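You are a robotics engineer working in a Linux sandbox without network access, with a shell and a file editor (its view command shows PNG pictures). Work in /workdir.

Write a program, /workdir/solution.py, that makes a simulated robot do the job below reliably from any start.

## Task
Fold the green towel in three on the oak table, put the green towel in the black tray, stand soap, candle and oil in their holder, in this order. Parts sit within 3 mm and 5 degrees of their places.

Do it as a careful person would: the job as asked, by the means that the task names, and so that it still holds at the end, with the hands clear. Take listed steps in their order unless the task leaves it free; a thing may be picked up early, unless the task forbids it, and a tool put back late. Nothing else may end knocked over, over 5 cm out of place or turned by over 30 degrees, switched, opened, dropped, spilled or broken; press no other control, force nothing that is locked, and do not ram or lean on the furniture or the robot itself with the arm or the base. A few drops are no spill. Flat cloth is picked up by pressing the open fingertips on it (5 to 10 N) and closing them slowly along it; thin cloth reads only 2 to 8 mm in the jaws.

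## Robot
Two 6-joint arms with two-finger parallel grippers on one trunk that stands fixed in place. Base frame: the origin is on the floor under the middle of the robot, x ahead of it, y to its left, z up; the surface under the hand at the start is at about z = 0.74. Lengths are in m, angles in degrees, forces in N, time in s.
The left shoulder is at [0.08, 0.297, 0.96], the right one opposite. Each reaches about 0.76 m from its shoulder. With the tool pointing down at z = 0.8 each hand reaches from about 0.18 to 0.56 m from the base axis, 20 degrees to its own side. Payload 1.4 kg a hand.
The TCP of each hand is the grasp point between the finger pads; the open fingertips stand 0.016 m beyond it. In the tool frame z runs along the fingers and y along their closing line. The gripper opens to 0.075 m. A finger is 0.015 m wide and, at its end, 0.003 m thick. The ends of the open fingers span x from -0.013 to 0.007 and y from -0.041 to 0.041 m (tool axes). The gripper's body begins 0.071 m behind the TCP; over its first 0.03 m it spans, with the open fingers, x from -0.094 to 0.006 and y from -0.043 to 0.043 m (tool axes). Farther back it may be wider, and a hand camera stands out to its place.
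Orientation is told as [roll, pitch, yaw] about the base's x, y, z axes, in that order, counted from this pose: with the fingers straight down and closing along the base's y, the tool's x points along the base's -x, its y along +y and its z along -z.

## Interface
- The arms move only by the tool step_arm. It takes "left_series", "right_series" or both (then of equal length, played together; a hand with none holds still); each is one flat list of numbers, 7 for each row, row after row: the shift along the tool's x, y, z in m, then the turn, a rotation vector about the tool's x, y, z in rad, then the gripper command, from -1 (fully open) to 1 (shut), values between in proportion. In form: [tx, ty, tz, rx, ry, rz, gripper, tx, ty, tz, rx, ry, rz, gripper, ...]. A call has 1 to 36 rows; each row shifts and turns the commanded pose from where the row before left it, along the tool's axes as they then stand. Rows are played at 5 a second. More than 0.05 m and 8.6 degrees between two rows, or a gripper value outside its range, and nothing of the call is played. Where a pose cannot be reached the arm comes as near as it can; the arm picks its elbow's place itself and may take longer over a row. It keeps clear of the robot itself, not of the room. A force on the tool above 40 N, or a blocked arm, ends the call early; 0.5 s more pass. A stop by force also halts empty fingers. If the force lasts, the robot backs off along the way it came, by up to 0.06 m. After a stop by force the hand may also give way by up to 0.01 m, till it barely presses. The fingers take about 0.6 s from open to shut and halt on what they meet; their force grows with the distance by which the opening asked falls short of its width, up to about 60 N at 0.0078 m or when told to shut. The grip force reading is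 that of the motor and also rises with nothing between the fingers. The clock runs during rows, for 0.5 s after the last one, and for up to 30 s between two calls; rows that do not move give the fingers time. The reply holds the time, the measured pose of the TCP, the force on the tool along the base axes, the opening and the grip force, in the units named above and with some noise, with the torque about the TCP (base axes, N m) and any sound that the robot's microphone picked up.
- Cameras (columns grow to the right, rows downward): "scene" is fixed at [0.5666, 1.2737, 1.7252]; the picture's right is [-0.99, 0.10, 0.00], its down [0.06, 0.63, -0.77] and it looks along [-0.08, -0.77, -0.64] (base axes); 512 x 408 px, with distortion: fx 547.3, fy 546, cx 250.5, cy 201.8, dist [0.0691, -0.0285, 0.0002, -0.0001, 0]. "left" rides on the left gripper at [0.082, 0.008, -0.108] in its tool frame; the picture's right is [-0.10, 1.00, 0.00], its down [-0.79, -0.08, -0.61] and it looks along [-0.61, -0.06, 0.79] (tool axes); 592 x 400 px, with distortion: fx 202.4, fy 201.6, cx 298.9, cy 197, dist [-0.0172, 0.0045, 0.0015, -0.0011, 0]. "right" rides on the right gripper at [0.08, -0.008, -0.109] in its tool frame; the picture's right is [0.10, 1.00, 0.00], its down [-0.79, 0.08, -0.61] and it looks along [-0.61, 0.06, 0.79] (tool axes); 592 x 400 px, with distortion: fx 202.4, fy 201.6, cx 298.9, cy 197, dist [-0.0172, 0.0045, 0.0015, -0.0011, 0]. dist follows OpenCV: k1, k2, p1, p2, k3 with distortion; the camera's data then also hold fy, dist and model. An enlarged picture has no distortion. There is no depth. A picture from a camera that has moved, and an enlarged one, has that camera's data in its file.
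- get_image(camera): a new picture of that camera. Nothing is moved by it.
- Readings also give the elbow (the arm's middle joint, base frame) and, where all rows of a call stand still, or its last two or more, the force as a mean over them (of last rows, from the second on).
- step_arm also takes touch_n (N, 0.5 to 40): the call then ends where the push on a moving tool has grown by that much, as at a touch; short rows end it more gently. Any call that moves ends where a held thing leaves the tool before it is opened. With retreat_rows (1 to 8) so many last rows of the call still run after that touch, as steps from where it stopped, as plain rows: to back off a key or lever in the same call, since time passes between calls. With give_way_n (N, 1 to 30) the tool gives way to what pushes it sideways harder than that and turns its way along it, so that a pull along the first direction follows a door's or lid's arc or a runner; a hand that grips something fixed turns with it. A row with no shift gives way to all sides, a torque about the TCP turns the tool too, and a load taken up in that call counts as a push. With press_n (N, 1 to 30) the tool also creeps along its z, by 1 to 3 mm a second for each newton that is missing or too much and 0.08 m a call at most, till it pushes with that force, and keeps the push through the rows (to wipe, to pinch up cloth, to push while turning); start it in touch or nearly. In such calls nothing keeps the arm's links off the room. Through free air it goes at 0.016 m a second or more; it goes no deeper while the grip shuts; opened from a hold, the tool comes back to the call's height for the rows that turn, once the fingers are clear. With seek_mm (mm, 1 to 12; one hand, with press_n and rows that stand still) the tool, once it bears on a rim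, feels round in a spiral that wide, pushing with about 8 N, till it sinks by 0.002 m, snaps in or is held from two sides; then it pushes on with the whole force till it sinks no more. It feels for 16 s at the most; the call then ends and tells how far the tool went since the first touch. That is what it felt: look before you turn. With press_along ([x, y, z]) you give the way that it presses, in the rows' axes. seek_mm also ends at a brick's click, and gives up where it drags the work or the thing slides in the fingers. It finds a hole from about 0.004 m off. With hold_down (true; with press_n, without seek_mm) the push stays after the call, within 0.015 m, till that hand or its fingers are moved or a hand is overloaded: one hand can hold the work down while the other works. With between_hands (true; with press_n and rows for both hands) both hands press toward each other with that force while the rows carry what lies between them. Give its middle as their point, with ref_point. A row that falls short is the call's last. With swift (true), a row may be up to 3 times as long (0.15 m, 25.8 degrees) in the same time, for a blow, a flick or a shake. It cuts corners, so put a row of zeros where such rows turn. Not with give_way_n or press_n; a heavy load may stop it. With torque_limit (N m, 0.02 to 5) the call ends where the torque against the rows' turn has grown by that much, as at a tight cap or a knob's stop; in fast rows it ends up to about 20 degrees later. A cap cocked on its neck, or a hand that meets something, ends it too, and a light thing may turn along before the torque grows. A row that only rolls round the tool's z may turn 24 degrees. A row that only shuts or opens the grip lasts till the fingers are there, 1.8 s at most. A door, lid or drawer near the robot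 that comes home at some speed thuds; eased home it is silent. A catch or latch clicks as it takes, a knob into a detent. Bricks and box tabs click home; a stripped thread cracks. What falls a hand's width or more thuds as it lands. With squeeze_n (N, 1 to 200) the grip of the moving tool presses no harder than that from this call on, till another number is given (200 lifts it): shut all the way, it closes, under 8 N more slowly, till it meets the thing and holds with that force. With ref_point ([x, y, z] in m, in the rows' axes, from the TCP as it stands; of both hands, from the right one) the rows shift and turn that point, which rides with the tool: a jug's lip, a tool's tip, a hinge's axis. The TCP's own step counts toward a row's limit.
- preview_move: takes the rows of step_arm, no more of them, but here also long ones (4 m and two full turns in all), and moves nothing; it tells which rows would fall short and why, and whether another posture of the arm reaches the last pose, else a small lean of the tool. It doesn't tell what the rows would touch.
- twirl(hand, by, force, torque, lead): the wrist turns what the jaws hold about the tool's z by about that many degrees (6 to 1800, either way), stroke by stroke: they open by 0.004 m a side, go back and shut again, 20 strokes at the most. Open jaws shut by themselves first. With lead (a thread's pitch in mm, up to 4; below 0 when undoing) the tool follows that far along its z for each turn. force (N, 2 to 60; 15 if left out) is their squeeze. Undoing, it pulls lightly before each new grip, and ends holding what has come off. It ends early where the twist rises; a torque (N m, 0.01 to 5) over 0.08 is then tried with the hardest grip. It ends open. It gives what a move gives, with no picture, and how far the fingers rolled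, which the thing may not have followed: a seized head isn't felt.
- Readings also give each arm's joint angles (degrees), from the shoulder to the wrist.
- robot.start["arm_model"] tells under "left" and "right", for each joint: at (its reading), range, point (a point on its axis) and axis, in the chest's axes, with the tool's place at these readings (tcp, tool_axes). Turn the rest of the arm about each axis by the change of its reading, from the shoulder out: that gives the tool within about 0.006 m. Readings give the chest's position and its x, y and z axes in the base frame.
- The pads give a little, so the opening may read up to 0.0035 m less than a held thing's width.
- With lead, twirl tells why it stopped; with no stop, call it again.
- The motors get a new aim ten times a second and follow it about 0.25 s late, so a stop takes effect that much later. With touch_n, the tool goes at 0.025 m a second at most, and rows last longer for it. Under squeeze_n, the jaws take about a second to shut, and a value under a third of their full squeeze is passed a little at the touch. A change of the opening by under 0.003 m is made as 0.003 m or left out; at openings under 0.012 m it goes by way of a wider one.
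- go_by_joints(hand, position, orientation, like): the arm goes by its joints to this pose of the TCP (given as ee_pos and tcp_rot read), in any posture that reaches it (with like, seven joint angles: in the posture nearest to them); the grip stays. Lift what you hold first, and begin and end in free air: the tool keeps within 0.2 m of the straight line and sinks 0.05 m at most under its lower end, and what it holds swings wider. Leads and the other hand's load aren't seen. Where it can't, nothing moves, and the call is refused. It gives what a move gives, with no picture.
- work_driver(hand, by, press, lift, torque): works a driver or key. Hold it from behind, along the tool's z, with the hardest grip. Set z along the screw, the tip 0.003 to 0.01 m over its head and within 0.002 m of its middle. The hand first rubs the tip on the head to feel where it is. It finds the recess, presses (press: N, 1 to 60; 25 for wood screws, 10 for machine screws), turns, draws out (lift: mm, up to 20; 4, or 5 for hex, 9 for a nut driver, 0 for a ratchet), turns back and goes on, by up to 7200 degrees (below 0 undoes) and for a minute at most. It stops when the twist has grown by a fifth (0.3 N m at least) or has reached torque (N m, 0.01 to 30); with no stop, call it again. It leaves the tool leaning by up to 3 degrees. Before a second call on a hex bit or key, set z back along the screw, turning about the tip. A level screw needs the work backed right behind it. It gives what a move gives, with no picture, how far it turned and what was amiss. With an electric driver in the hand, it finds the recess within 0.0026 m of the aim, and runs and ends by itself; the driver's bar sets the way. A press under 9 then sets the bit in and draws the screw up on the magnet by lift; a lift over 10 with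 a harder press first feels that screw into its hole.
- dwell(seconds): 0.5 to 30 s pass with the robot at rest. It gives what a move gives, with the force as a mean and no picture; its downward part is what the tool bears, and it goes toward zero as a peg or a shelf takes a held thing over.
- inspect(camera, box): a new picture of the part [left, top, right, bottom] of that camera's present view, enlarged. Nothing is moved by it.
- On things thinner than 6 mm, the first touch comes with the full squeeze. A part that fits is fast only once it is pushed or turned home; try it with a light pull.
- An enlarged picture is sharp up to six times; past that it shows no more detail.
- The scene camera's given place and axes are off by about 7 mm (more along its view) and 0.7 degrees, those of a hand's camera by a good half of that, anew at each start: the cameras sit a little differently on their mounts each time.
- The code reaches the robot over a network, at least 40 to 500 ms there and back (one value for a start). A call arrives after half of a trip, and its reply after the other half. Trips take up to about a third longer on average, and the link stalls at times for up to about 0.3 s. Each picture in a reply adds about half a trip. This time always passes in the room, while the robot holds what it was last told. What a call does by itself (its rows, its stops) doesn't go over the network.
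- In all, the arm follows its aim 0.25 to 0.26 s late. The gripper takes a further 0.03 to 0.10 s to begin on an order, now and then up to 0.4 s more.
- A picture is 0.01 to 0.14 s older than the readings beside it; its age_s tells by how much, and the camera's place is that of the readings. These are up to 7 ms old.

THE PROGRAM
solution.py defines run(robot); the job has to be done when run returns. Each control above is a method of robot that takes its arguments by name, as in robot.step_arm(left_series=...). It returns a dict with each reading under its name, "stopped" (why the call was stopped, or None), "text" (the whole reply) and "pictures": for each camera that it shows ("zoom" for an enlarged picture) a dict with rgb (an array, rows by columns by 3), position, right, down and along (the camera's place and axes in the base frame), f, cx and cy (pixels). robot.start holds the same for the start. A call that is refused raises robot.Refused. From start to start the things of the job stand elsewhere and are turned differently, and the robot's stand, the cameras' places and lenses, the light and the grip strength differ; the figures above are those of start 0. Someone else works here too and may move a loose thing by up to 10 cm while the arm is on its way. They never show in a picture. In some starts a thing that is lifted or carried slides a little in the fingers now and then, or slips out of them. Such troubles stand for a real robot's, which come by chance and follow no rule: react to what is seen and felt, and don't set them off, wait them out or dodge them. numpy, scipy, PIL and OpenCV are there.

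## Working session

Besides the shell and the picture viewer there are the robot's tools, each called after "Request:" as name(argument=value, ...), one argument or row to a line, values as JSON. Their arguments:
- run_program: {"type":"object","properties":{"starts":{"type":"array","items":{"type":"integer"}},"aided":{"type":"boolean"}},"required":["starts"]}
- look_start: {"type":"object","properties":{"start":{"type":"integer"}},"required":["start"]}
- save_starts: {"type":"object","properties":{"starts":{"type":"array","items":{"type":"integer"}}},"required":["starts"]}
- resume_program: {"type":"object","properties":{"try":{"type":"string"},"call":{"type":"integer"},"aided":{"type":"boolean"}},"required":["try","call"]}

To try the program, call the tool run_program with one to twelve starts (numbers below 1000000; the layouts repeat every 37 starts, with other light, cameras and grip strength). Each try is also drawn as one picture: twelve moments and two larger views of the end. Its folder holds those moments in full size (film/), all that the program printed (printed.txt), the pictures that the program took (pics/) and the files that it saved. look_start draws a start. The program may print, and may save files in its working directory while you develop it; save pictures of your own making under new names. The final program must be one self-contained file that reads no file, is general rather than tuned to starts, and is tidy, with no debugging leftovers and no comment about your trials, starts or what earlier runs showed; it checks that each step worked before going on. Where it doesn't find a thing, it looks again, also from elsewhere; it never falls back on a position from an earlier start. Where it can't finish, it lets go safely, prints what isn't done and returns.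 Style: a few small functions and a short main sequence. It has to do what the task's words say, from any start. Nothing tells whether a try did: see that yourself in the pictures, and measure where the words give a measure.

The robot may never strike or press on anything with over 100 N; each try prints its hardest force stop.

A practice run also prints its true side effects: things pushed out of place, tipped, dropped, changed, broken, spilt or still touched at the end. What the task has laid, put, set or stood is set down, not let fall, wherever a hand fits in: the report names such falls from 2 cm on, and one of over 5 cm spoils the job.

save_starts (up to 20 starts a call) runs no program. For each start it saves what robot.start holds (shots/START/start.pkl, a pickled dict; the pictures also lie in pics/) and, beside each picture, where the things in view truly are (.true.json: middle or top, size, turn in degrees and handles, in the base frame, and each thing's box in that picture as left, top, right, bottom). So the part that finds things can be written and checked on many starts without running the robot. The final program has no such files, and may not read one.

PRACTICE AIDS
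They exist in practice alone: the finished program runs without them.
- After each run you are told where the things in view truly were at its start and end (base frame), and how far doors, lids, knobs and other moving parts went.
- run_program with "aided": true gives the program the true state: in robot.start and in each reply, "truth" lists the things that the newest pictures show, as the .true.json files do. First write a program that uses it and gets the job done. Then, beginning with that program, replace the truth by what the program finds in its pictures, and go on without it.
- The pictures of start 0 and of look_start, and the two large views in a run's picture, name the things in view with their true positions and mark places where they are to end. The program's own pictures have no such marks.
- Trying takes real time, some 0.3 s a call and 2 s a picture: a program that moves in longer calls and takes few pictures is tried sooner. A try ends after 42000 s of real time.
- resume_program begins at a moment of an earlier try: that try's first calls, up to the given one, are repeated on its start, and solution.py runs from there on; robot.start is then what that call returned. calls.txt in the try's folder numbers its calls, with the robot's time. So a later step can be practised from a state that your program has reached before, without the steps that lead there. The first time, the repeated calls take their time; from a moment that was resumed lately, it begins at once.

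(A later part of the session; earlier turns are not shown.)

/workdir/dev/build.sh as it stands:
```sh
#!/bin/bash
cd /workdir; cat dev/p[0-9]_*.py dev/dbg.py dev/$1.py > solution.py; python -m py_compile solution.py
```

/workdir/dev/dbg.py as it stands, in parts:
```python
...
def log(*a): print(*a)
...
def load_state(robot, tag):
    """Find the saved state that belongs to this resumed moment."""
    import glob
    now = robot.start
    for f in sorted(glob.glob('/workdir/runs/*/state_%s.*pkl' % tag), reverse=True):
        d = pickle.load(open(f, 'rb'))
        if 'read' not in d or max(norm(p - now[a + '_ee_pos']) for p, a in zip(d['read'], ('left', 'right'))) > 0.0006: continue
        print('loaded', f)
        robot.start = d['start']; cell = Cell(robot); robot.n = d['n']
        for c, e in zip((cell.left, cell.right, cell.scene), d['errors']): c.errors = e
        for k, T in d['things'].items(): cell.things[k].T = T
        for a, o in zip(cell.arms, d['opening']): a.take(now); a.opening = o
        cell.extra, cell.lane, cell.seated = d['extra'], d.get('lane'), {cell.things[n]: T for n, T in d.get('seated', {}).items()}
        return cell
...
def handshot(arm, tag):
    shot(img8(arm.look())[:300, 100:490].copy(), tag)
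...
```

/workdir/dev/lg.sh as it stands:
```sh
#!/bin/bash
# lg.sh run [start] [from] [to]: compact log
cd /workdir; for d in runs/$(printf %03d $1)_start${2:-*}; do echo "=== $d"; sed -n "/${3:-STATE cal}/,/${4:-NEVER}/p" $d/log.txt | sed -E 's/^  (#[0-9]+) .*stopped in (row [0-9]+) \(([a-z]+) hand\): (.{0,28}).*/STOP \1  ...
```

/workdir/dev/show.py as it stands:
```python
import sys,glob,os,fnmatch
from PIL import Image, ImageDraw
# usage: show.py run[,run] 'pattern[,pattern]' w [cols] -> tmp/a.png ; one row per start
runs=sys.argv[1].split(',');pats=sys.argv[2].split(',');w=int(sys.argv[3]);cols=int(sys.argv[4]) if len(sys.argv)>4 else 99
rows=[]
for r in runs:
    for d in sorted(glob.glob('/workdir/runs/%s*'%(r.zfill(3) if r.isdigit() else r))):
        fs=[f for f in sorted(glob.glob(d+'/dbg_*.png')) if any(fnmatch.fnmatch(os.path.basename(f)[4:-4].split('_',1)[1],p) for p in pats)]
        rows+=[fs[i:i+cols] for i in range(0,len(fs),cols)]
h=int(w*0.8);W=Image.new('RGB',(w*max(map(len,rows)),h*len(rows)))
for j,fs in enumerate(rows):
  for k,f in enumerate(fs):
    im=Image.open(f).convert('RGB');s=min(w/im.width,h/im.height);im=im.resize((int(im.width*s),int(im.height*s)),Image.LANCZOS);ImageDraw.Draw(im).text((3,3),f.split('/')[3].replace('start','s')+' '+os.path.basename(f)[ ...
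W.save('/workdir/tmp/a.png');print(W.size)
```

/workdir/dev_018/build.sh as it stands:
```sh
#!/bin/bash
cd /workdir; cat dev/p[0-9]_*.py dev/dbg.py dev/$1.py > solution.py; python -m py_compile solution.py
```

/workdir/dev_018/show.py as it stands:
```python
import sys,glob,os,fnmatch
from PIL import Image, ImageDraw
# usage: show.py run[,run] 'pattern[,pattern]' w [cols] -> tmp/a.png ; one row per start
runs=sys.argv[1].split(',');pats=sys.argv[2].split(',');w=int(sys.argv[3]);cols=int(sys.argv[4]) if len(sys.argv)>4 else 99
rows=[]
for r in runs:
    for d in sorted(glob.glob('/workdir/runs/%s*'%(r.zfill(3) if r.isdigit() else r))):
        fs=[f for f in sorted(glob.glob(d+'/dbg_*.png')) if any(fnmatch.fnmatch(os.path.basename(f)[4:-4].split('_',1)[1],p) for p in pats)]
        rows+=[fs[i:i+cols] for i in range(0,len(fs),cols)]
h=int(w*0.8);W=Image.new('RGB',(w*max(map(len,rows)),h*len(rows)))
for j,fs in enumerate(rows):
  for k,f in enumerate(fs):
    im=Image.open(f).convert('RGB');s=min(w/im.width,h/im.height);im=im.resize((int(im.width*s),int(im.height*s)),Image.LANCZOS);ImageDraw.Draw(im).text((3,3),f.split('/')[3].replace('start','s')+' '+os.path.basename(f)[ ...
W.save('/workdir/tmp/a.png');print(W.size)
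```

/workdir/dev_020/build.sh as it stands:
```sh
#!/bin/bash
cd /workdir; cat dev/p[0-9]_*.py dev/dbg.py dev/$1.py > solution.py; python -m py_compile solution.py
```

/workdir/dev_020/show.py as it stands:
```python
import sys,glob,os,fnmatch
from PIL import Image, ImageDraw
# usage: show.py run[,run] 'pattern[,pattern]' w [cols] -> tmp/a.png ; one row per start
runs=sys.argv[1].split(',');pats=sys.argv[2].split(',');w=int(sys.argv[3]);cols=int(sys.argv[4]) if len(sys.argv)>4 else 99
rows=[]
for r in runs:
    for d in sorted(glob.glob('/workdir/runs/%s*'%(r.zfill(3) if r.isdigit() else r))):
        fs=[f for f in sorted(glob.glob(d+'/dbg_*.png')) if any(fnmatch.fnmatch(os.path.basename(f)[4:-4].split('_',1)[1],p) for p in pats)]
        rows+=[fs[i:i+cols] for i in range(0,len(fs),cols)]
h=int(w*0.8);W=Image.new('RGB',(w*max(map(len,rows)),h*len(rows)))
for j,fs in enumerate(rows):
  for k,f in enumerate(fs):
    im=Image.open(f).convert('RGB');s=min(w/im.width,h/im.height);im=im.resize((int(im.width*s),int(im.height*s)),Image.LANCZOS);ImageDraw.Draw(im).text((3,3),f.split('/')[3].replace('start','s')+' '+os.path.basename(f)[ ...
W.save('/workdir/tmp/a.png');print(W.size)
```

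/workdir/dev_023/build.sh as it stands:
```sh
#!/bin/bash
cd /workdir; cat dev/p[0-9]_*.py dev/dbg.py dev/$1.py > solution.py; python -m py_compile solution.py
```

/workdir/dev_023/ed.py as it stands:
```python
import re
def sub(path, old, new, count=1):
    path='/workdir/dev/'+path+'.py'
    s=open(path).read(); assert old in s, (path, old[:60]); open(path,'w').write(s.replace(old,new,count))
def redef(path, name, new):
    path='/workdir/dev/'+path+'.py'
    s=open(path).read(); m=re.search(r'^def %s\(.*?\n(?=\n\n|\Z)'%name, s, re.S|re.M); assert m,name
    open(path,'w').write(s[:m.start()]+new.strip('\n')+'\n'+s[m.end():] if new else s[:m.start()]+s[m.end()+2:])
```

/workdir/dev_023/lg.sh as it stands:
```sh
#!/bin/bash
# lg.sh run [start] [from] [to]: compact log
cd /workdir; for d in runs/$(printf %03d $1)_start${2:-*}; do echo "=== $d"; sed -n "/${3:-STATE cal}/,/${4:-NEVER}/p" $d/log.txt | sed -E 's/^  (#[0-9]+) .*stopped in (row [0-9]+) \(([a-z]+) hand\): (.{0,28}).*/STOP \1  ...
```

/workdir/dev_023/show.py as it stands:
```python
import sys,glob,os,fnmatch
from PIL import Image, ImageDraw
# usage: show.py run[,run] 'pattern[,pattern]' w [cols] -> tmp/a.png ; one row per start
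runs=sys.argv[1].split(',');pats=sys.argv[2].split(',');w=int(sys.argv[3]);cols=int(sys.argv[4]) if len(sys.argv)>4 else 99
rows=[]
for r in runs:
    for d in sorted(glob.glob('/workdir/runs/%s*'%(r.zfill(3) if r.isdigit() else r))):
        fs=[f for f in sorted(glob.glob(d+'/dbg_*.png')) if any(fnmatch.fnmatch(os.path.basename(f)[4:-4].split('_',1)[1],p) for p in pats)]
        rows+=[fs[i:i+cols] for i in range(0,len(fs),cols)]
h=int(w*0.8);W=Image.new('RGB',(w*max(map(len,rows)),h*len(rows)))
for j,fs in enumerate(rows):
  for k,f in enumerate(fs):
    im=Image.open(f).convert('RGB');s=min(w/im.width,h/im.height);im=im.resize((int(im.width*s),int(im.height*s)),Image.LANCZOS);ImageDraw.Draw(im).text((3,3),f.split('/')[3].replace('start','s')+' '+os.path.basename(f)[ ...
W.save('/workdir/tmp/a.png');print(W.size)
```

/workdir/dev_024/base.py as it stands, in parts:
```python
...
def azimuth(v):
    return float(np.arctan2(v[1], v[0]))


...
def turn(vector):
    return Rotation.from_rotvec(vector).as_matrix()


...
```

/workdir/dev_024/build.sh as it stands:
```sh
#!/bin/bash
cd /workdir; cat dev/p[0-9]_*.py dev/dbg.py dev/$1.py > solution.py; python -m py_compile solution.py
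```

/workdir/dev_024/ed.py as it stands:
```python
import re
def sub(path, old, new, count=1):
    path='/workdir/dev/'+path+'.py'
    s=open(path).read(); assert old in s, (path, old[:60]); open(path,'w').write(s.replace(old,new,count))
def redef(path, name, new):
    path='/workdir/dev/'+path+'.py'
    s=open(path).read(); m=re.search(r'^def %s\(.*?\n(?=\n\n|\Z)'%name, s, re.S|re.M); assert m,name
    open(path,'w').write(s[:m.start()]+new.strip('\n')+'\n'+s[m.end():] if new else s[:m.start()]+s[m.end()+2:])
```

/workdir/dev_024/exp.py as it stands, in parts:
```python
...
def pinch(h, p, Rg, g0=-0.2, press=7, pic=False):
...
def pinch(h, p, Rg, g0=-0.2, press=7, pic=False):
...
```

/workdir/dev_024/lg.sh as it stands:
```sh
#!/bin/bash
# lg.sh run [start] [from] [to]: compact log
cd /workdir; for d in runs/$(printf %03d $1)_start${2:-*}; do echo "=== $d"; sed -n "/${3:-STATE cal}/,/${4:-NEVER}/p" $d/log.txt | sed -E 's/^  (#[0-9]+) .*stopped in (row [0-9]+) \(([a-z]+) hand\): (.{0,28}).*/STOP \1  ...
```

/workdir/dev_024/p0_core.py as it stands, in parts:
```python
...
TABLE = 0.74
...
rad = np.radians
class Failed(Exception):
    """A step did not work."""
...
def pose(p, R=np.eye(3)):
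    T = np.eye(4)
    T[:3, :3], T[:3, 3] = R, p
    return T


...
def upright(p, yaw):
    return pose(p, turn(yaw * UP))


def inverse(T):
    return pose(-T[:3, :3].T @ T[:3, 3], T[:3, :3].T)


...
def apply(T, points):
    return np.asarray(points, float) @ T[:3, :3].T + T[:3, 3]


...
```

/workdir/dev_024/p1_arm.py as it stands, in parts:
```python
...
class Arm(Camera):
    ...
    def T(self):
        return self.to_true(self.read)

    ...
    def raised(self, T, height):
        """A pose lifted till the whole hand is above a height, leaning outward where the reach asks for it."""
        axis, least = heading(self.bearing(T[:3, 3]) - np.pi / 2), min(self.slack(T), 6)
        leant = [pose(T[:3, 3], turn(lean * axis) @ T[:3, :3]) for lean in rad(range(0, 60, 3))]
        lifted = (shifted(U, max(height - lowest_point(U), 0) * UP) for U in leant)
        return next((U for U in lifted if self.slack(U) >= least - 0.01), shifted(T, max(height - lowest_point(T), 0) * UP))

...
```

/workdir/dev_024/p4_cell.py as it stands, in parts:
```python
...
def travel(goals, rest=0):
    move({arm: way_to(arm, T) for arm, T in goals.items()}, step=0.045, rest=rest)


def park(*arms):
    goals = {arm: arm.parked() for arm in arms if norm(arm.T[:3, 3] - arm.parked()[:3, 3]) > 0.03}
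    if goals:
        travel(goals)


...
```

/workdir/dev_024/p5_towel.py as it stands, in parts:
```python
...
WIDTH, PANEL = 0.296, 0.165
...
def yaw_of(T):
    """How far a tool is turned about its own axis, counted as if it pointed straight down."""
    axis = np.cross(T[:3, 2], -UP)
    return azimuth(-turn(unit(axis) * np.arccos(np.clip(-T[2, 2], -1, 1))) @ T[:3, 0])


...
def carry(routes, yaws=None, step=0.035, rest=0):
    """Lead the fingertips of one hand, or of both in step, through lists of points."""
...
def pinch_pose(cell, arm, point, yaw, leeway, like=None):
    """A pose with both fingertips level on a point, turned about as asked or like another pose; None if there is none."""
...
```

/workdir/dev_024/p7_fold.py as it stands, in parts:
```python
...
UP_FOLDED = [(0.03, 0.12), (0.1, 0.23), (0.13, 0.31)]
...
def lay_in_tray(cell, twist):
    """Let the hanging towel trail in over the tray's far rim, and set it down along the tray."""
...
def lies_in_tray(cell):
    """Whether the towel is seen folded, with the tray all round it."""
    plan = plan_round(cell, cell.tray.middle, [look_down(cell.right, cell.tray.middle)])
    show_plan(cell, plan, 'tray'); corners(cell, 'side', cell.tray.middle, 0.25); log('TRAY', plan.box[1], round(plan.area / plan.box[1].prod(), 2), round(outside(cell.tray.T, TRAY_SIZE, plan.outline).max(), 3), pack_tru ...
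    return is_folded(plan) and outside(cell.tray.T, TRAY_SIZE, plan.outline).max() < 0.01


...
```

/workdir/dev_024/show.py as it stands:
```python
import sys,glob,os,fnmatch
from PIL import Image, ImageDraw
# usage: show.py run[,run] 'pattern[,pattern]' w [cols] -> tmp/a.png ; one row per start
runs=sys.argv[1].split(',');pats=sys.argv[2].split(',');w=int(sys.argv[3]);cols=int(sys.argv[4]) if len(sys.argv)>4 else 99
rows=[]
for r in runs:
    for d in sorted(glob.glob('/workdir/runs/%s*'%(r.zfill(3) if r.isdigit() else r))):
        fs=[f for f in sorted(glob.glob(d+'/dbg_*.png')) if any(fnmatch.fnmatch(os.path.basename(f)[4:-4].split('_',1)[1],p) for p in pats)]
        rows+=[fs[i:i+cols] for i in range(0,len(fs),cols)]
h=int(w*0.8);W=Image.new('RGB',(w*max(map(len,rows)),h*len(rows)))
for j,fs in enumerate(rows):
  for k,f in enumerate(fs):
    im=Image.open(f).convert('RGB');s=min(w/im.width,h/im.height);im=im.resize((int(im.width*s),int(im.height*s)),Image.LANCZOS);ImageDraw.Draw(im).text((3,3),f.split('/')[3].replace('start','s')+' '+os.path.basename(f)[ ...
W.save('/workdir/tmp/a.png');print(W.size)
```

View /workdir/tmp/a.png

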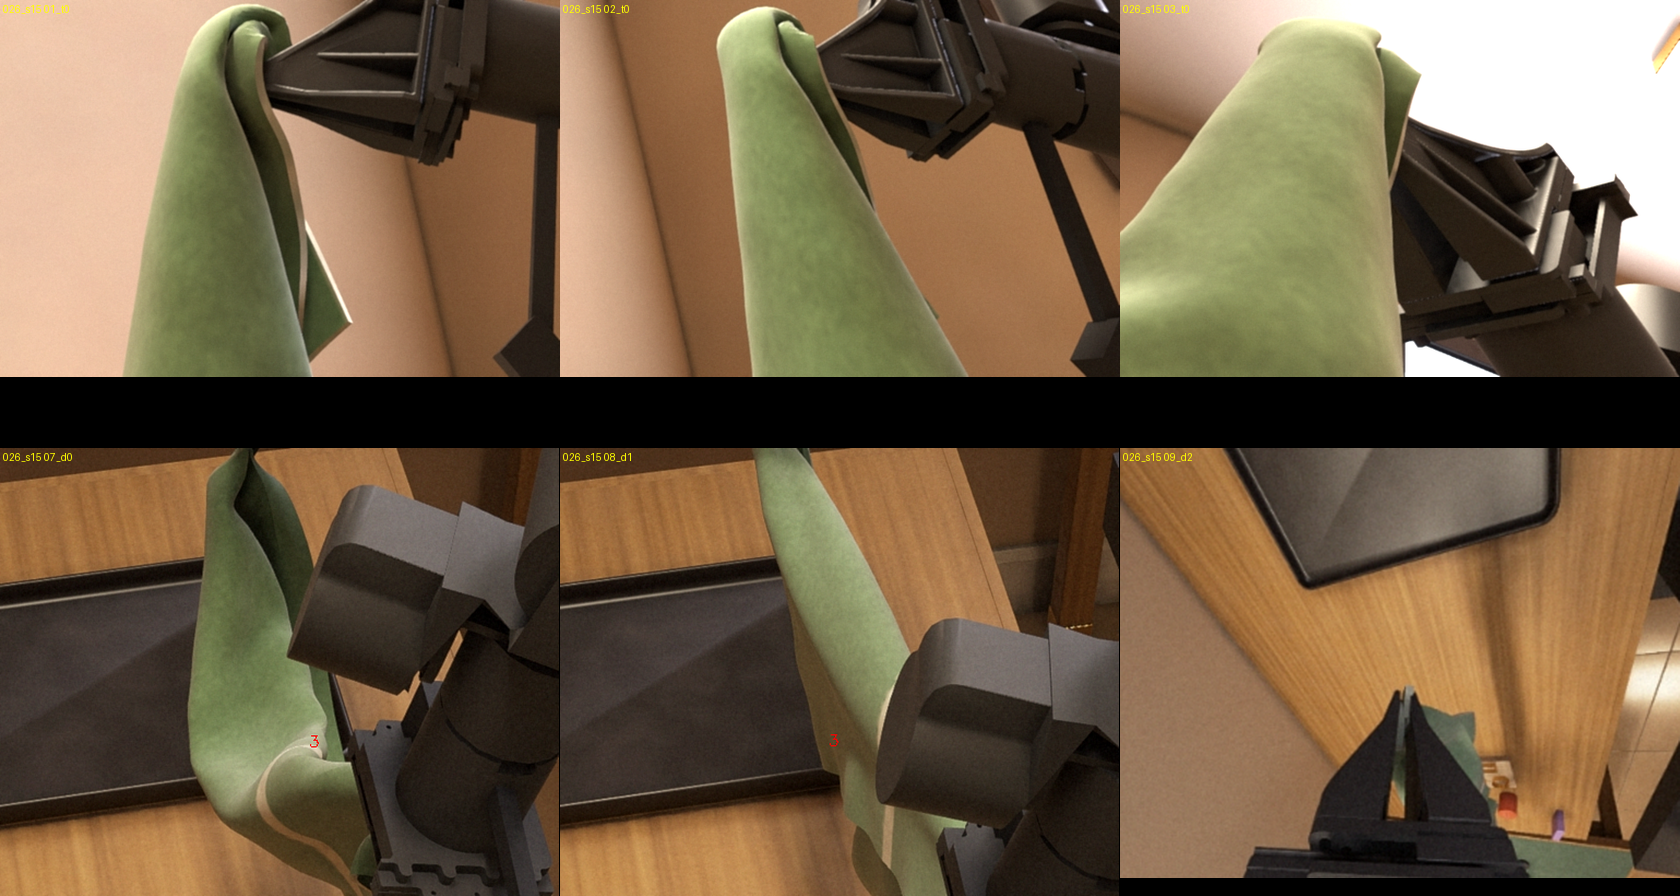

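```bash
cd /workdir; python dev/show.py 024_start12,024_start19,024_start26,024_start36 'flaps,hang,open' 300 6; grep -B3 -A3 "^OFF" runs/025_start24/log.txt | cut -c1-260;  grep -B3 "blocked" runs/024_start12/log.txt | cut -c1-260 | head -5
```

```text
(1800, 1440)
  #38 t=79/272 L7 [0.418 0.185 0.96 ] w75.0 F[-1 -1 -2]   
TIP 0.444 [40. 50. 58.] [-1. 10.]
  #41 t=84/292 R21 [ 0.481 -0.121  1.324] w4.3 F[-1  0  0]   
OFF 0.07
  #42 t=88/305 R13 [ 0.479 -0.119  1.328] w4.3 F[ 0  0 -2]   
OFF 0.066
Traceback (most recent call last):
  File "solution.py", line 1991, in run
    try: experiment(Spy(robot))
PINCH r 1 3.6 tilt 24 twist 0 l:c2@19 r:c3@28
  #260 t=524/2182 L17 [0.524 0.063 0.789] w2.7 F[-5  3  0] R17 [ 0.456 -0.069  0.766] w3.6 F[ 2  1 -1]  stopped in row 3 (left hand): the arm was blocked (arm near the other arm); the commanded pose is now the meas ['stops so far: 1']
  #261 t=536/2266 R4 [ 0.456 -0.069  0.766] w74.4 F[0 0 1]   ['stops so far: 1']
```

View /workdir/tmp/a.png

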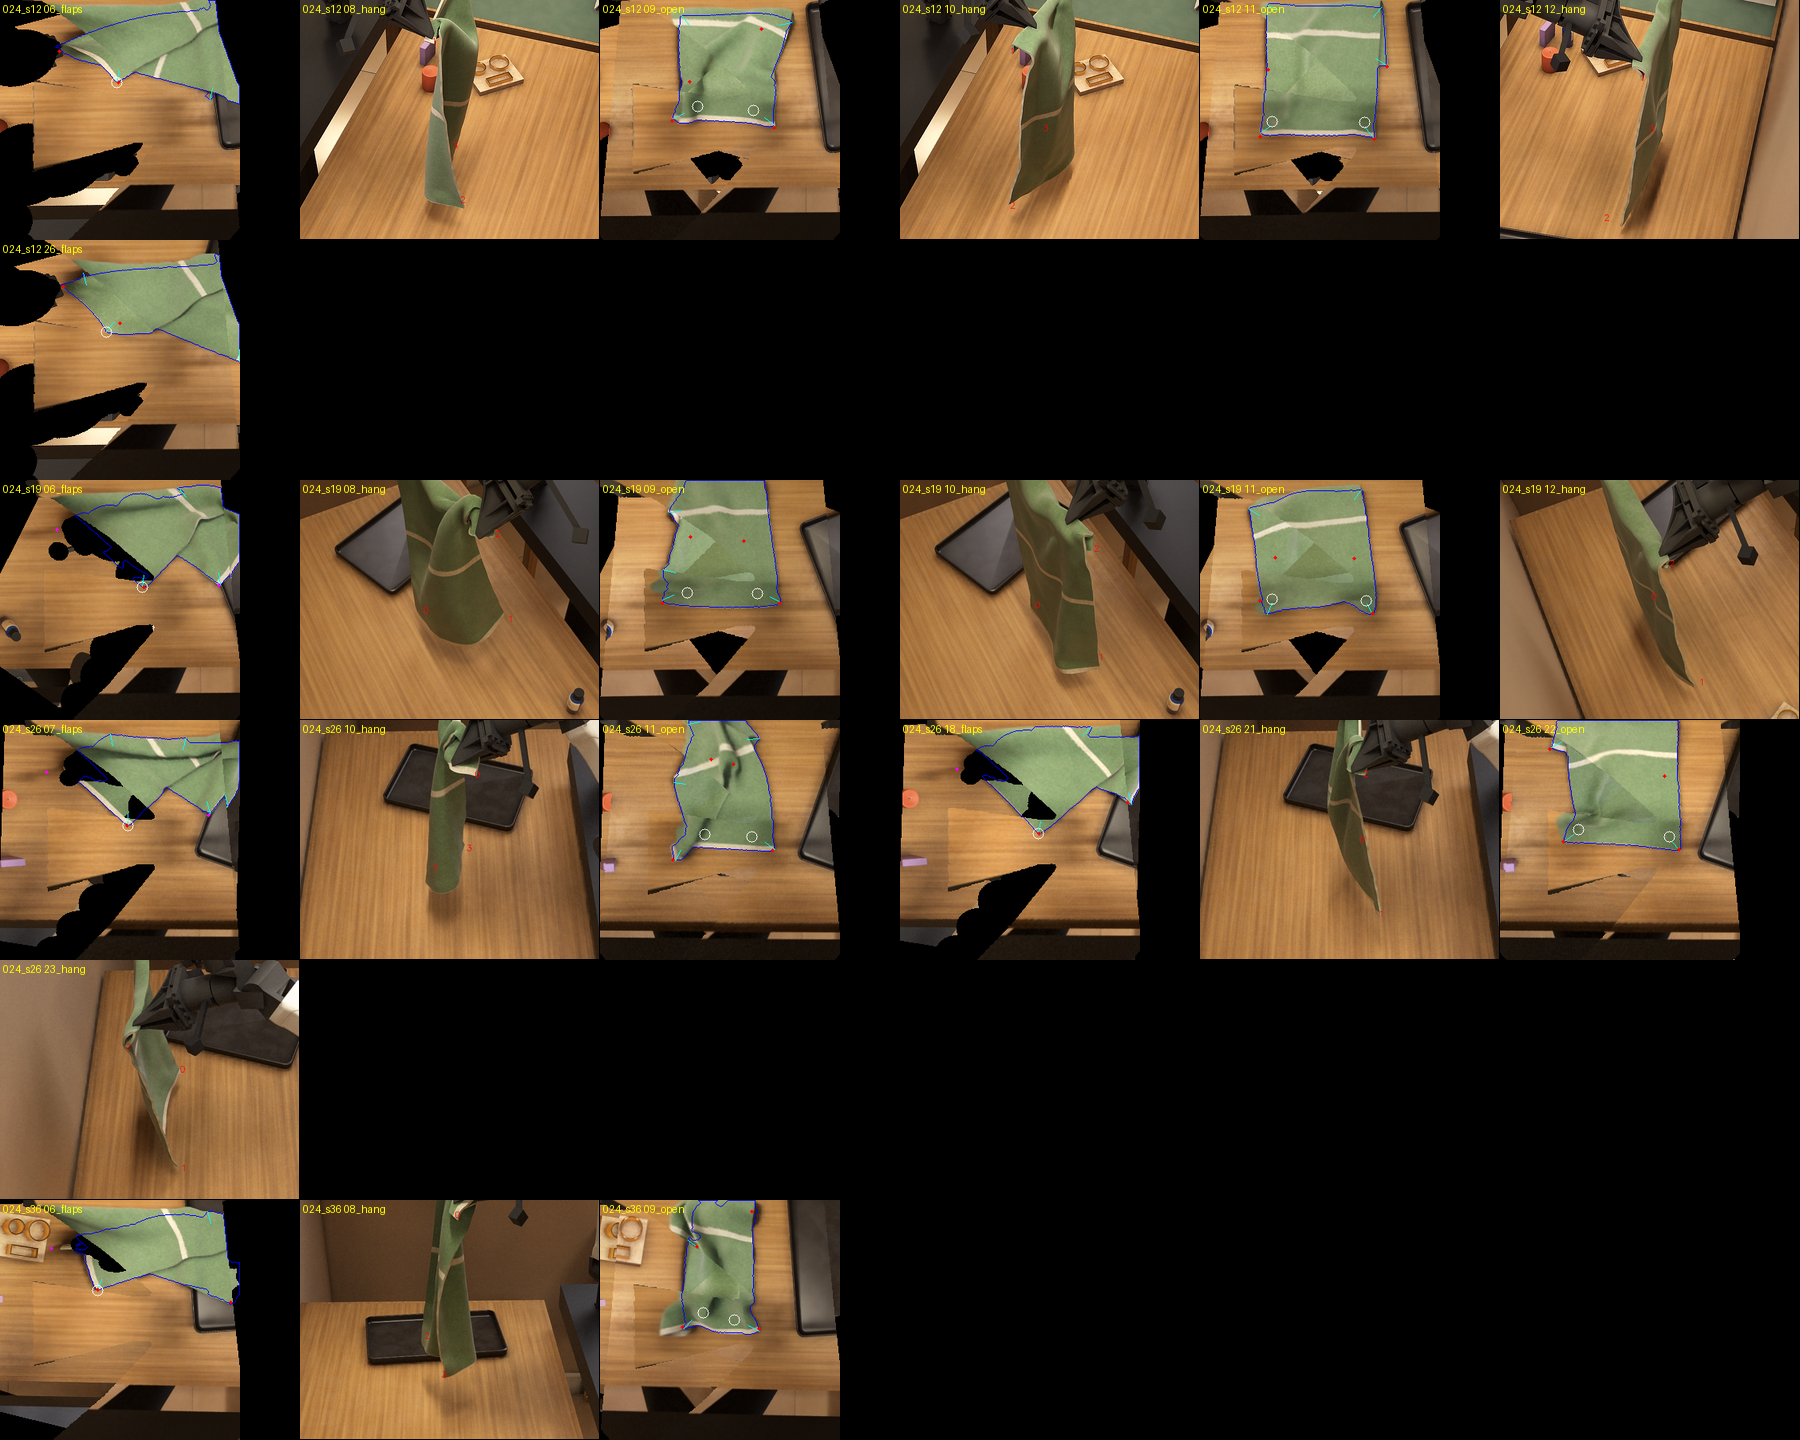

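```bash
cd /workdir; tail -12 runs/024_start36/log.txt | cut -c1-200; grep -B8 "no tip of the towel hangs" runs/024_start3/log.txt | cut -c1-180;  python - <<'E'
import glob
from PIL import Image, ImageDraw
g=lambda p: sorted(glob.glob('runs/024_start'+p))
fs=g('36/film/*')[-3:]+g('36/dbg*jaws.png')[-2:]+g('36/dbg*fail.png')[-1:]+g('3/dbg*heap.png')[-1:]+g('3/dbg*close.png')[-2:]+g('3/dbg*jaws.png')[-1:]+[f for s in ('12','19','26','29') for f in g(s+'/dbg*pack.png')[:1]+g(s+'/dbg*side.png')[:1]]
W=Image.new('RGB',(1800,750))
for k,f in enumerate(fs):
    im=Image.open(f).convert('RGB'); s=min(300/im.width,250/im.height)
    im=im.resize((int(im.width*s),int(im.height*s)),Image.LANCZOS); ImageDraw.Draw(im).text((2,2),f[9:],fill=(255,255,0)); W.paste(im,(300*(k%6),250*(k//6)))
W.save('tmp/a.png')
E
```

```text
GRASP 0.0
  #202 t=379/1424 L4 [ 0.52  -0.139  0.979] w74.8 F[0 0 2]   
  #203 t=381/1430 L5 [ 0.468 -0.042  0.984] w74.8 F[ 4 -3 -2]   
  #204 t=385/1448 R20 [ 0.411 -0.011  1.485] w3.9 F[-1 -1 -3]   
  #205 t=387/1454 L4 [ 0.467 -0.042  0.983] w74.8 F[ 1 -1 -2]   
  #206 t=390/1472 L14 [0.336 0.245 0.959] w74.5 F[-2 -2  1]   
  #207 t=395/1494 R22 [ 0.338 -0.039  0.8  ] w3.9 F[ 1 -1  2]   
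  #208 t=397/1500 L4 [0.331 0.247 0.959] w74.8 F[0 0 0] R4 [ 0.338 -0.039  0.8  ] w74.8 F[-1 -2  0]   
FAILED the hanging tip of the towel cannot be caught ['do_towel', 'fold_towel', 'spread_out', 'take_short_edge', 'take_diagonal', 'take_lowest']
  #211 t=399/1507 L4 [0.331 0.247 0.959] w74.8 F[-1  0  0] R4 [ 0.338 -0.039  0.8  ] w74.8 F[-1 -1 -1] {'squeeze_n': 200}  
FAILED persist it failed too often ['persist']
  #212 t=404/1527 L22 [0.012 0.533 1.028] w74.8 F[0 1 1] R22 [ 0.024 -0.553  1.034] w74.8 F[ 0 -2  2]   
SPAN 0.46 l:c0@47 r:c2@58
  #150 t=262/922 L31 [0.417 0.197 1.401] w2.5 F[2 0 3] R31 [ 0.419 -0.205  1.449] w1.2 F[2 1 4]   
  #151 t=264/929 L4 [0.416 0.197 1.399] w74.5 F[ 0  1 -1]   
  #152 t=266/935 L4 [0.322 0.298 1.397] w74.5 F[-1 -1  3]   
  #153 t=270/953 L17 [0.367 0.296 0.969] w74.5 F[-5  0 -3]   
  #154 t=275/979 R21 [ 0.427 -0.021  1.476] w0.9 F[-1  0  1]   
  #157 t=276/987 L4 [0.368 0.296 0.969] w74.5 F[-2  0  0]   
  #158 t=278/994 L4 [0.368 0.296 0.969] w74.5 F[-2 -1 -1] R4 [ 0.426 -0.021  1.478] w75.0 F[-2 -1 -3]   
FAILED no tip of the towel hangs from the hand ['do_towel', 'fold_towel', 'spread_out', 'take_short_edge', 'take_diagonal', 'take_lowest', 'lowest_tip']
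```

View /workdir/tmp/a.png

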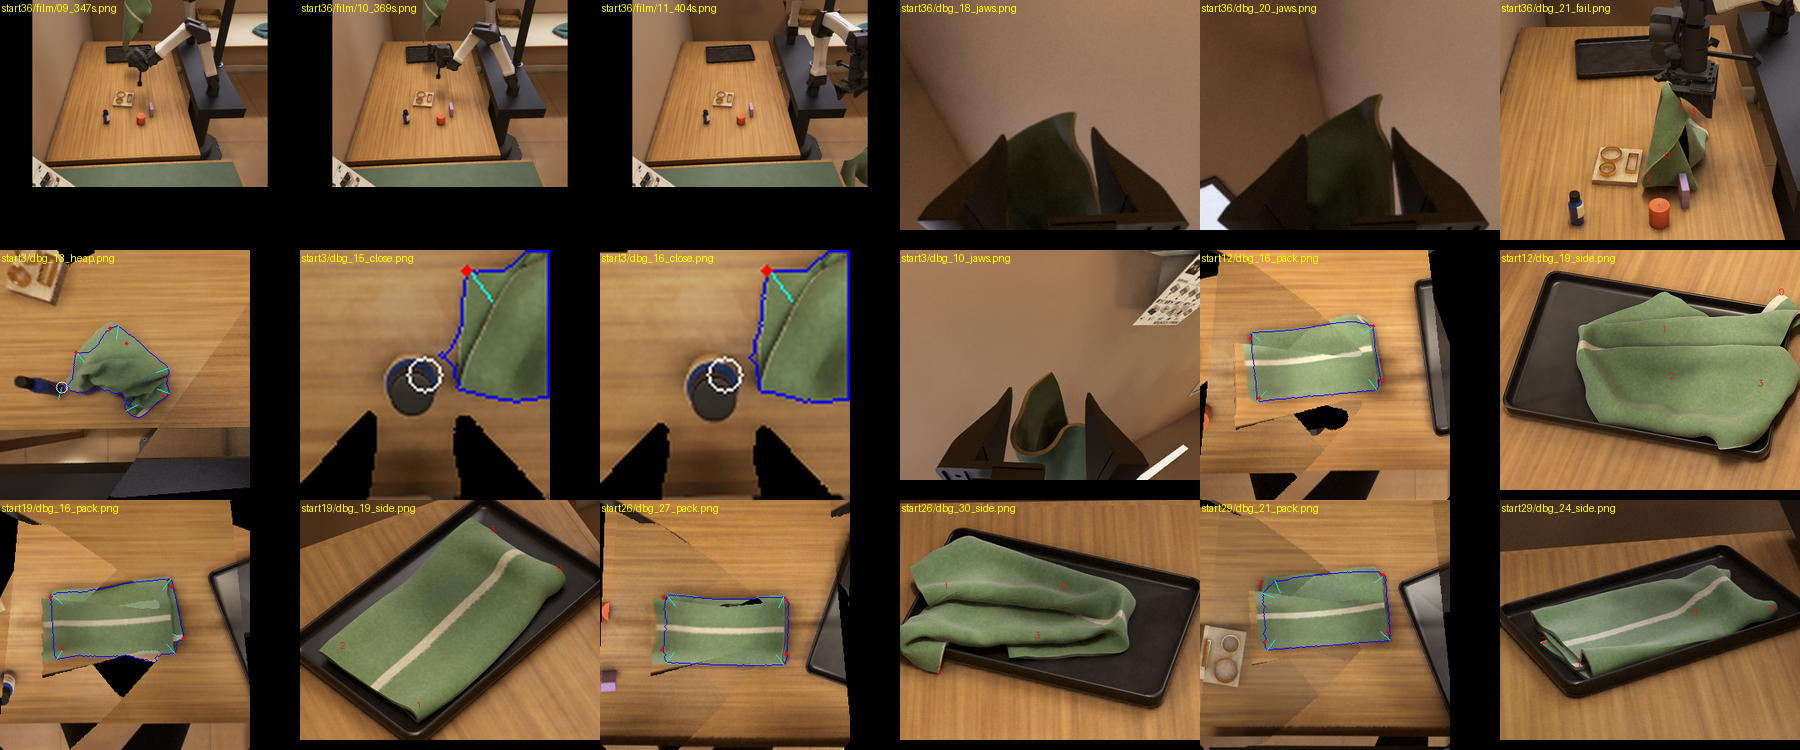

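```bash
cd /workdir/dev; grep "STATE pack" ../runs/024_start*/log.txt
python - <<'E'
from ed import *
redef('p7_fold','lift_folded','''
def lift_folded(cell, T, inset=0.022, opening=0.07, lean=7, force=9):
    """Gather all layers at the right end of the folded towel, with one finger on the table beside it, and lift it."""
    arm = cell.right
    end = upright(T[:3, 3], azimuth(T[:3, 0] * np.sign(T[1, 0]))) @ pose([inset - WIDTH / 2, 0, 0.01])
    park(cell.left)
    grip = pinch_pose(cell, arm, end[:3, 3], azimuth(end[:3, 1]), 0)
    if grip is None:
        raise Failed("the folded towel is out of reach")
    grip = end @ pose(0, turn([0, -rad(lean), 0])) @ inverse(end) @ grip
    arm.opening = opening
    travel({arm: arm.raised(grip, TABLE + 0.05)})
    if not pinch({arm: grip}, opening, force):
        raise Failed("the folded towel cannot be pinched")
    log('END', round(1000 * arm.width, 1)); handshot(arm, 'end') #D
    carry({arm: [apply(end, [u, 0, h]) for u, h in UP_FOLDED]}, {arm: yaw_of(grip)}, step=0.02)
    return yaw_of(grip) - azimuth(end[:3, 0])
''')
E
cat > x15.py <<'E'
def experiment(robot):
    cell = load_state(robot, 'pack')
    lay_in_tray(cell, lift_folded(cell, cell.extra['pack']))
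    lies_in_tray(cell)
E
./build.sh x15
```

```text
../runs/024_start12/log.txt:STATE pack call 185
../runs/024_start19/log.txt:STATE pack call 184
../runs/024_start26/log.txt:STATE pack call 250
../runs/024_start29/log.txt:STATE pack call 228
```

Request:
resume_program(
  try="024_start12",
  call=185,
  aided=true,
)

```text
start 12: the program ran to its end; ended at 350 s after 0 calls; force stops 0; side effects: none; picture: runs/027_start12/film.png
truly, at the start (base frame, m): green towel middle [0.524, -0.047, 0.769], its own corners [[0.459, 0.063, 0.743], [0.543, -0.007, 0.743], [0.587, -0.179, 0.743], [0.603, -0.001, 0.744]], 19% lying open; oak table top [0.535, -0.08, 0.74], turned 90.0 degrees; guest tray top [0.466, -0.406, 0.745], turned -83.0 degrees; stone holder middle [0.476, 0.332, 0.755], turned -138.0 degrees; guest soap middle [0.291, 0.345, 0.77], turned 80.0 degrees; votive candle middle [0.333, 0.243, 0.767], turned -171.0 degrees; bath oil middle [0.349, 0.348, 0.782], turned 150.0 degrees
truly, at the end (base frame, m): green towel middle [0.453, -0.031, 0.749], its own corners [[0.511, 0.122, 0.743], [0.538, -0.172, 0.743], [0.408, -0.193, 0.749], [0.368, 0.103, 0.749]], 36% lying open; oak table top [0.535, -0.08, 0.74], turned 90.0 degrees; guest tray top [0.466, -0.406, 0.745], turned -83.0 degrees; stone holder middle [0.476, 0.332, 0.755], turned -138.0 degrees; guest soap middle [0.291, 0.345, 0.77], turned 80.0 degrees; votive candle middle [0.333, 0.243, 0.767], turned -171.0 degrees; bath oil middle [0.349, 0.348, 0.782], turned 150.0 degrees; black tray middle [0.466, -0.406, 0.751], turned -83.0 degrees
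EXC
```

```bash
cd /workdir; dev/lg.sh 27 '*' loaded; python dev/show.py 27 '*' 400 4
```

```text
=== runs/027_start12
Traceback (most recent call last):
  File "/workdir/dev/show.py", line 10, in <module>
    h=int(w*0.8);W=Image.new('RGB',(w*max(map(len,rows)),h*len(rows)))
                                      ~~~^^^^^^^^^^^^^^^
ValueError: max() iterable argument is empty
```

View /workdir/tmp/a.png

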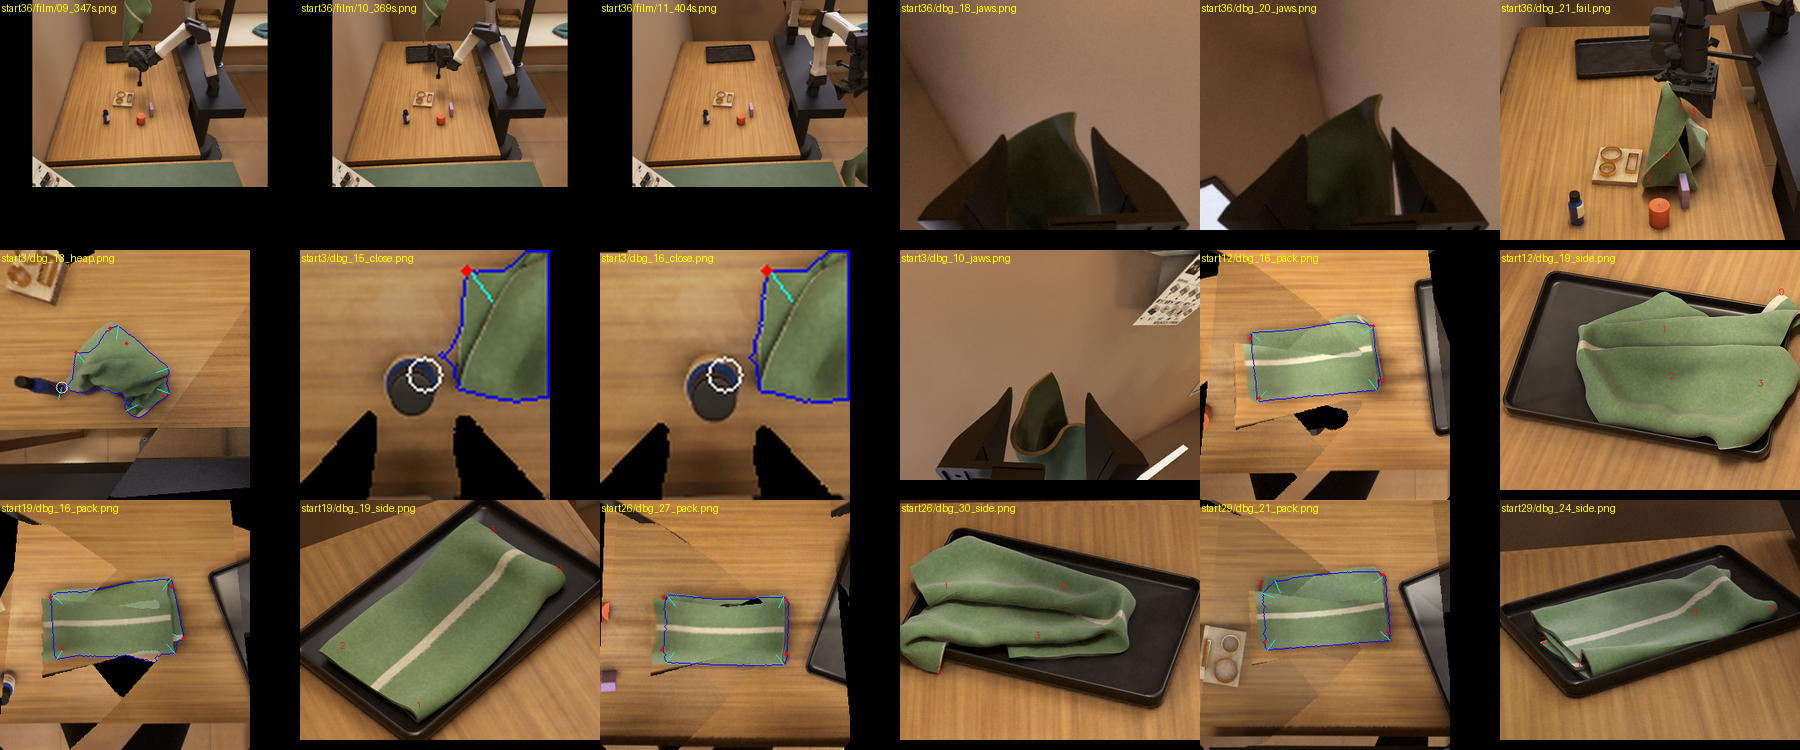

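```bash
cd /workdir; cat runs/027_start12/log.txt | tail -5; sed -n 178,190p runs/024_start12/calls.txt | cut -c1-120; grep -B3 "STATE pack" runs/024_start12/log.txt | cut -c1-200
```

```text
         ~~~~~~~~~~^^^^^^^^^^^^
  File "solution.py", line 2102, in experiment
    lay_in_tray(cell, lift_folded(cell, cell.extra['pack']))
                                        ^^^^^^^^^^
AttributeError: 'NoneType' object has no attribute 'extra'
178 336.8 s step_arm
179 345.6 s step_arm
180 347.5 s step_arm
181 349.4 s step_arm
182 349.5 s get_image
183 349.7 s get_image
184 349.9 s get_image
185 350.1 s inspect
186 356.4 s step_arm
187 359.9 s step_arm
188 361.3 s step_arm
189 370.6 s step_arm
190 372.2 s step_arm
  #180 t=348/1349 L6 [0.539 0.091 0.834] w50.4 F[ 0  0 -1] R6 [ 0.551 -0.152  0.825] w50.4 F[-1  0 -2]   
  #181 t=349/1353 L6 [0.422 0.109 0.92 ] w50.4 F[ 5 -3  1] R6 [ 0.416 -0.224  0.918] w50.4 F[2 1 1]   
PACK [0.303 0.172] 0.96 ([[148, 0, 3], [-148, 0, 3], [-157, 131, 9], [142, 144, 9]], 0.36, 0.784)
STATE pack call 185
```

```bash
cd /workdir/dev; python - <<'E'
from ed import *
sub('dbg',"> 0.0006: continue","> 0.004: continue")
E
./build.sh x15
```

```text
(no output)
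```

Request:
resume_program(
  try="024_start12",
  call=185,
  aided=true,
)

```text
start 12: the program ran to its end; ended at 400 s after 19 calls; force stops 0; side effects: none; picture: runs/028_start12/film.png
truly, at the start (base frame, m): green towel middle [0.524, -0.047, 0.769], its own corners [[0.459, 0.063, 0.743], [0.543, -0.007, 0.743], [0.587, -0.179, 0.743], [0.603, -0.001, 0.744]], 19% lying open; oak table top [0.535, -0.08, 0.74], turned 90.0 degrees; guest tray top [0.466, -0.406, 0.745], turned -83.0 degrees; stone holder middle [0.476, 0.332, 0.755], turned -138.0 degrees; guest soap middle [0.291, 0.345, 0.77], turned 80.0 degrees; votive candle middle [0.333, 0.243, 0.767], turned -171.0 degrees; bath oil middle [0.349, 0.348, 0.782], turned 150.0 degrees
truly, at the end (base frame, m): green towel middle [0.483, -0.397, 0.756], its own corners [[0.596, -0.438, 0.748], [0.389, -0.427, 0.747], [0.321, -0.365, 0.752], [0.614, -0.318, 0.754]], 34% lying open; oak table top [0.535, -0.08, 0.74], turned 90.0 degrees; guest tray top [0.466, -0.406, 0.745], turned -83.0 degrees; stone holder middle [0.476, 0.332, 0.755], turned -138.0 degrees; guest soap middle [0.291, 0.345, 0.77], turned 80.0 degrees; votive candle middle [0.333, 0.243, 0.767], turned -171.0 degrees; bath oil middle [0.349, 0.348, 0.782], turned 150.0 degrees; black tray middle [0.466, -0.406, 0.751], turned -83.0 degrees
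```

```bash
cd /workdir; dev/lg.sh 28 '*' loaded; tail -3 runs/028*/log.txt | cut -c1-200; python dev/show.py 28 '*' 400 4
```

```text
=== runs/028_start12
loaded /workdir/runs/024_start12/state_pack.pkl;END 7.8;TRAY [.308 .178] .87 .001 ([[104 0 7] [-104 0 8] [175 58 12] [-115 121 14]] .34 .783) [-7. 18.];
  #198 t=396/168 R3 [ 0.376 -0.414  0.884] w55.5 F[ 0  0 -2]   
  #199 t=399/171 R11 [ 0.419 -0.392  1.023] w55.5 F[-2  1 -2]   
TRAY [0.308 0.178] 0.87 0.001 ([[104, 0, 7], [-104, 0, 8], [175, 58, 12], [-115, 121, 14]], 0.34, 0.783) [-7. 18.]
(1600, 320)
```

View /workdir/tmp/a.png

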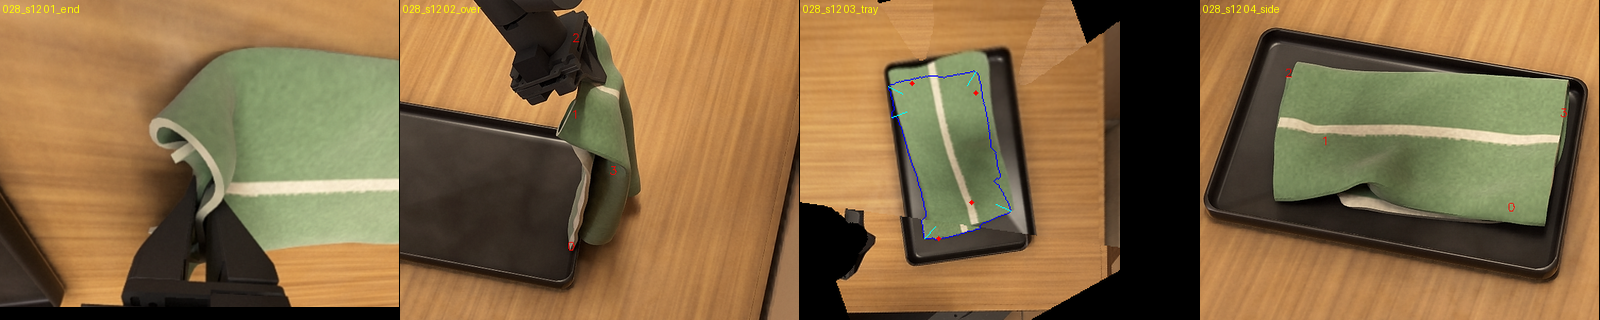

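```bash
cd /workdir/dev; cat > x15.py <<'E'
def experiment(robot):
    cell = load_state(robot, 'pack')
    lay_in_tray(cell, lift_folded(cell, cell.extra['pack']) + np.pi)
    lies_in_tray(cell)
E
./build.sh x15
```

```text
(no output)
```

Request:
resume_program(
  try="024_start12",
  call=185,
  aided=true,
)

```text
start 12: the program ran to its end; ended at 405 s after 19 calls; force stops 0; side effects: none; picture: runs/029_start12/film.png
truly, at the start (base frame, m): green towel middle [0.524, -0.047, 0.769], its own corners [[0.459, 0.063, 0.743], [0.543, -0.007, 0.743], [0.587, -0.179, 0.743], [0.603, -0.001, 0.744]], 19% lying open; oak table top [0.535, -0.08, 0.74], turned 90.0 degrees; guest tray top [0.466, -0.406, 0.745], turned -83.0 degrees; stone holder middle [0.476, 0.332, 0.755], turned -138.0 degrees; guest soap middle [0.291, 0.345, 0.77], turned 80.0 degrees; votive candle middle [0.333, 0.243, 0.767], turned -171.0 degrees; bath oil middle [0.349, 0.348, 0.782], turned 150.0 degrees
truly, at the end (base frame, m): green towel middle [0.473, -0.414, 0.755], its own corners [[0.638, -0.354, 0.765], [0.341, -0.351, 0.768], [0.325, -0.482, 0.762], [0.616, -0.47, 0.759]], 36% lying open; oak table top [0.535, -0.08, 0.74], turned 90.0 degrees; guest tray top [0.466, -0.406, 0.745], turned -83.0 degrees; stone holder middle [0.476, 0.332, 0.755], turned -138.0 degrees; guest soap middle [0.291, 0.345, 0.77], turned 80.0 degrees; votive candle middle [0.333, 0.243, 0.767], turned -171.0 degrees; bath oil middle [0.349, 0.348, 0.782], turned 150.0 degrees; black tray middle [0.466, -0.406, 0.751], turned -83.0 degrees
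```

```bash
cd /workdir; dev/lg.sh 29 '*' loaded; python dev/show.py 29 '*' 400 4
```

```text
=== runs/029_start12
loaded /workdir/runs/024_start12/state_pack.pkl;END 7.8;TRAY [.329 .172] .9 -.002 ([[146 0 19] [-146 0 22] [172 115 25] [-124 130 28]] .36 .775) [9. 6.];
(1600, 320)
```

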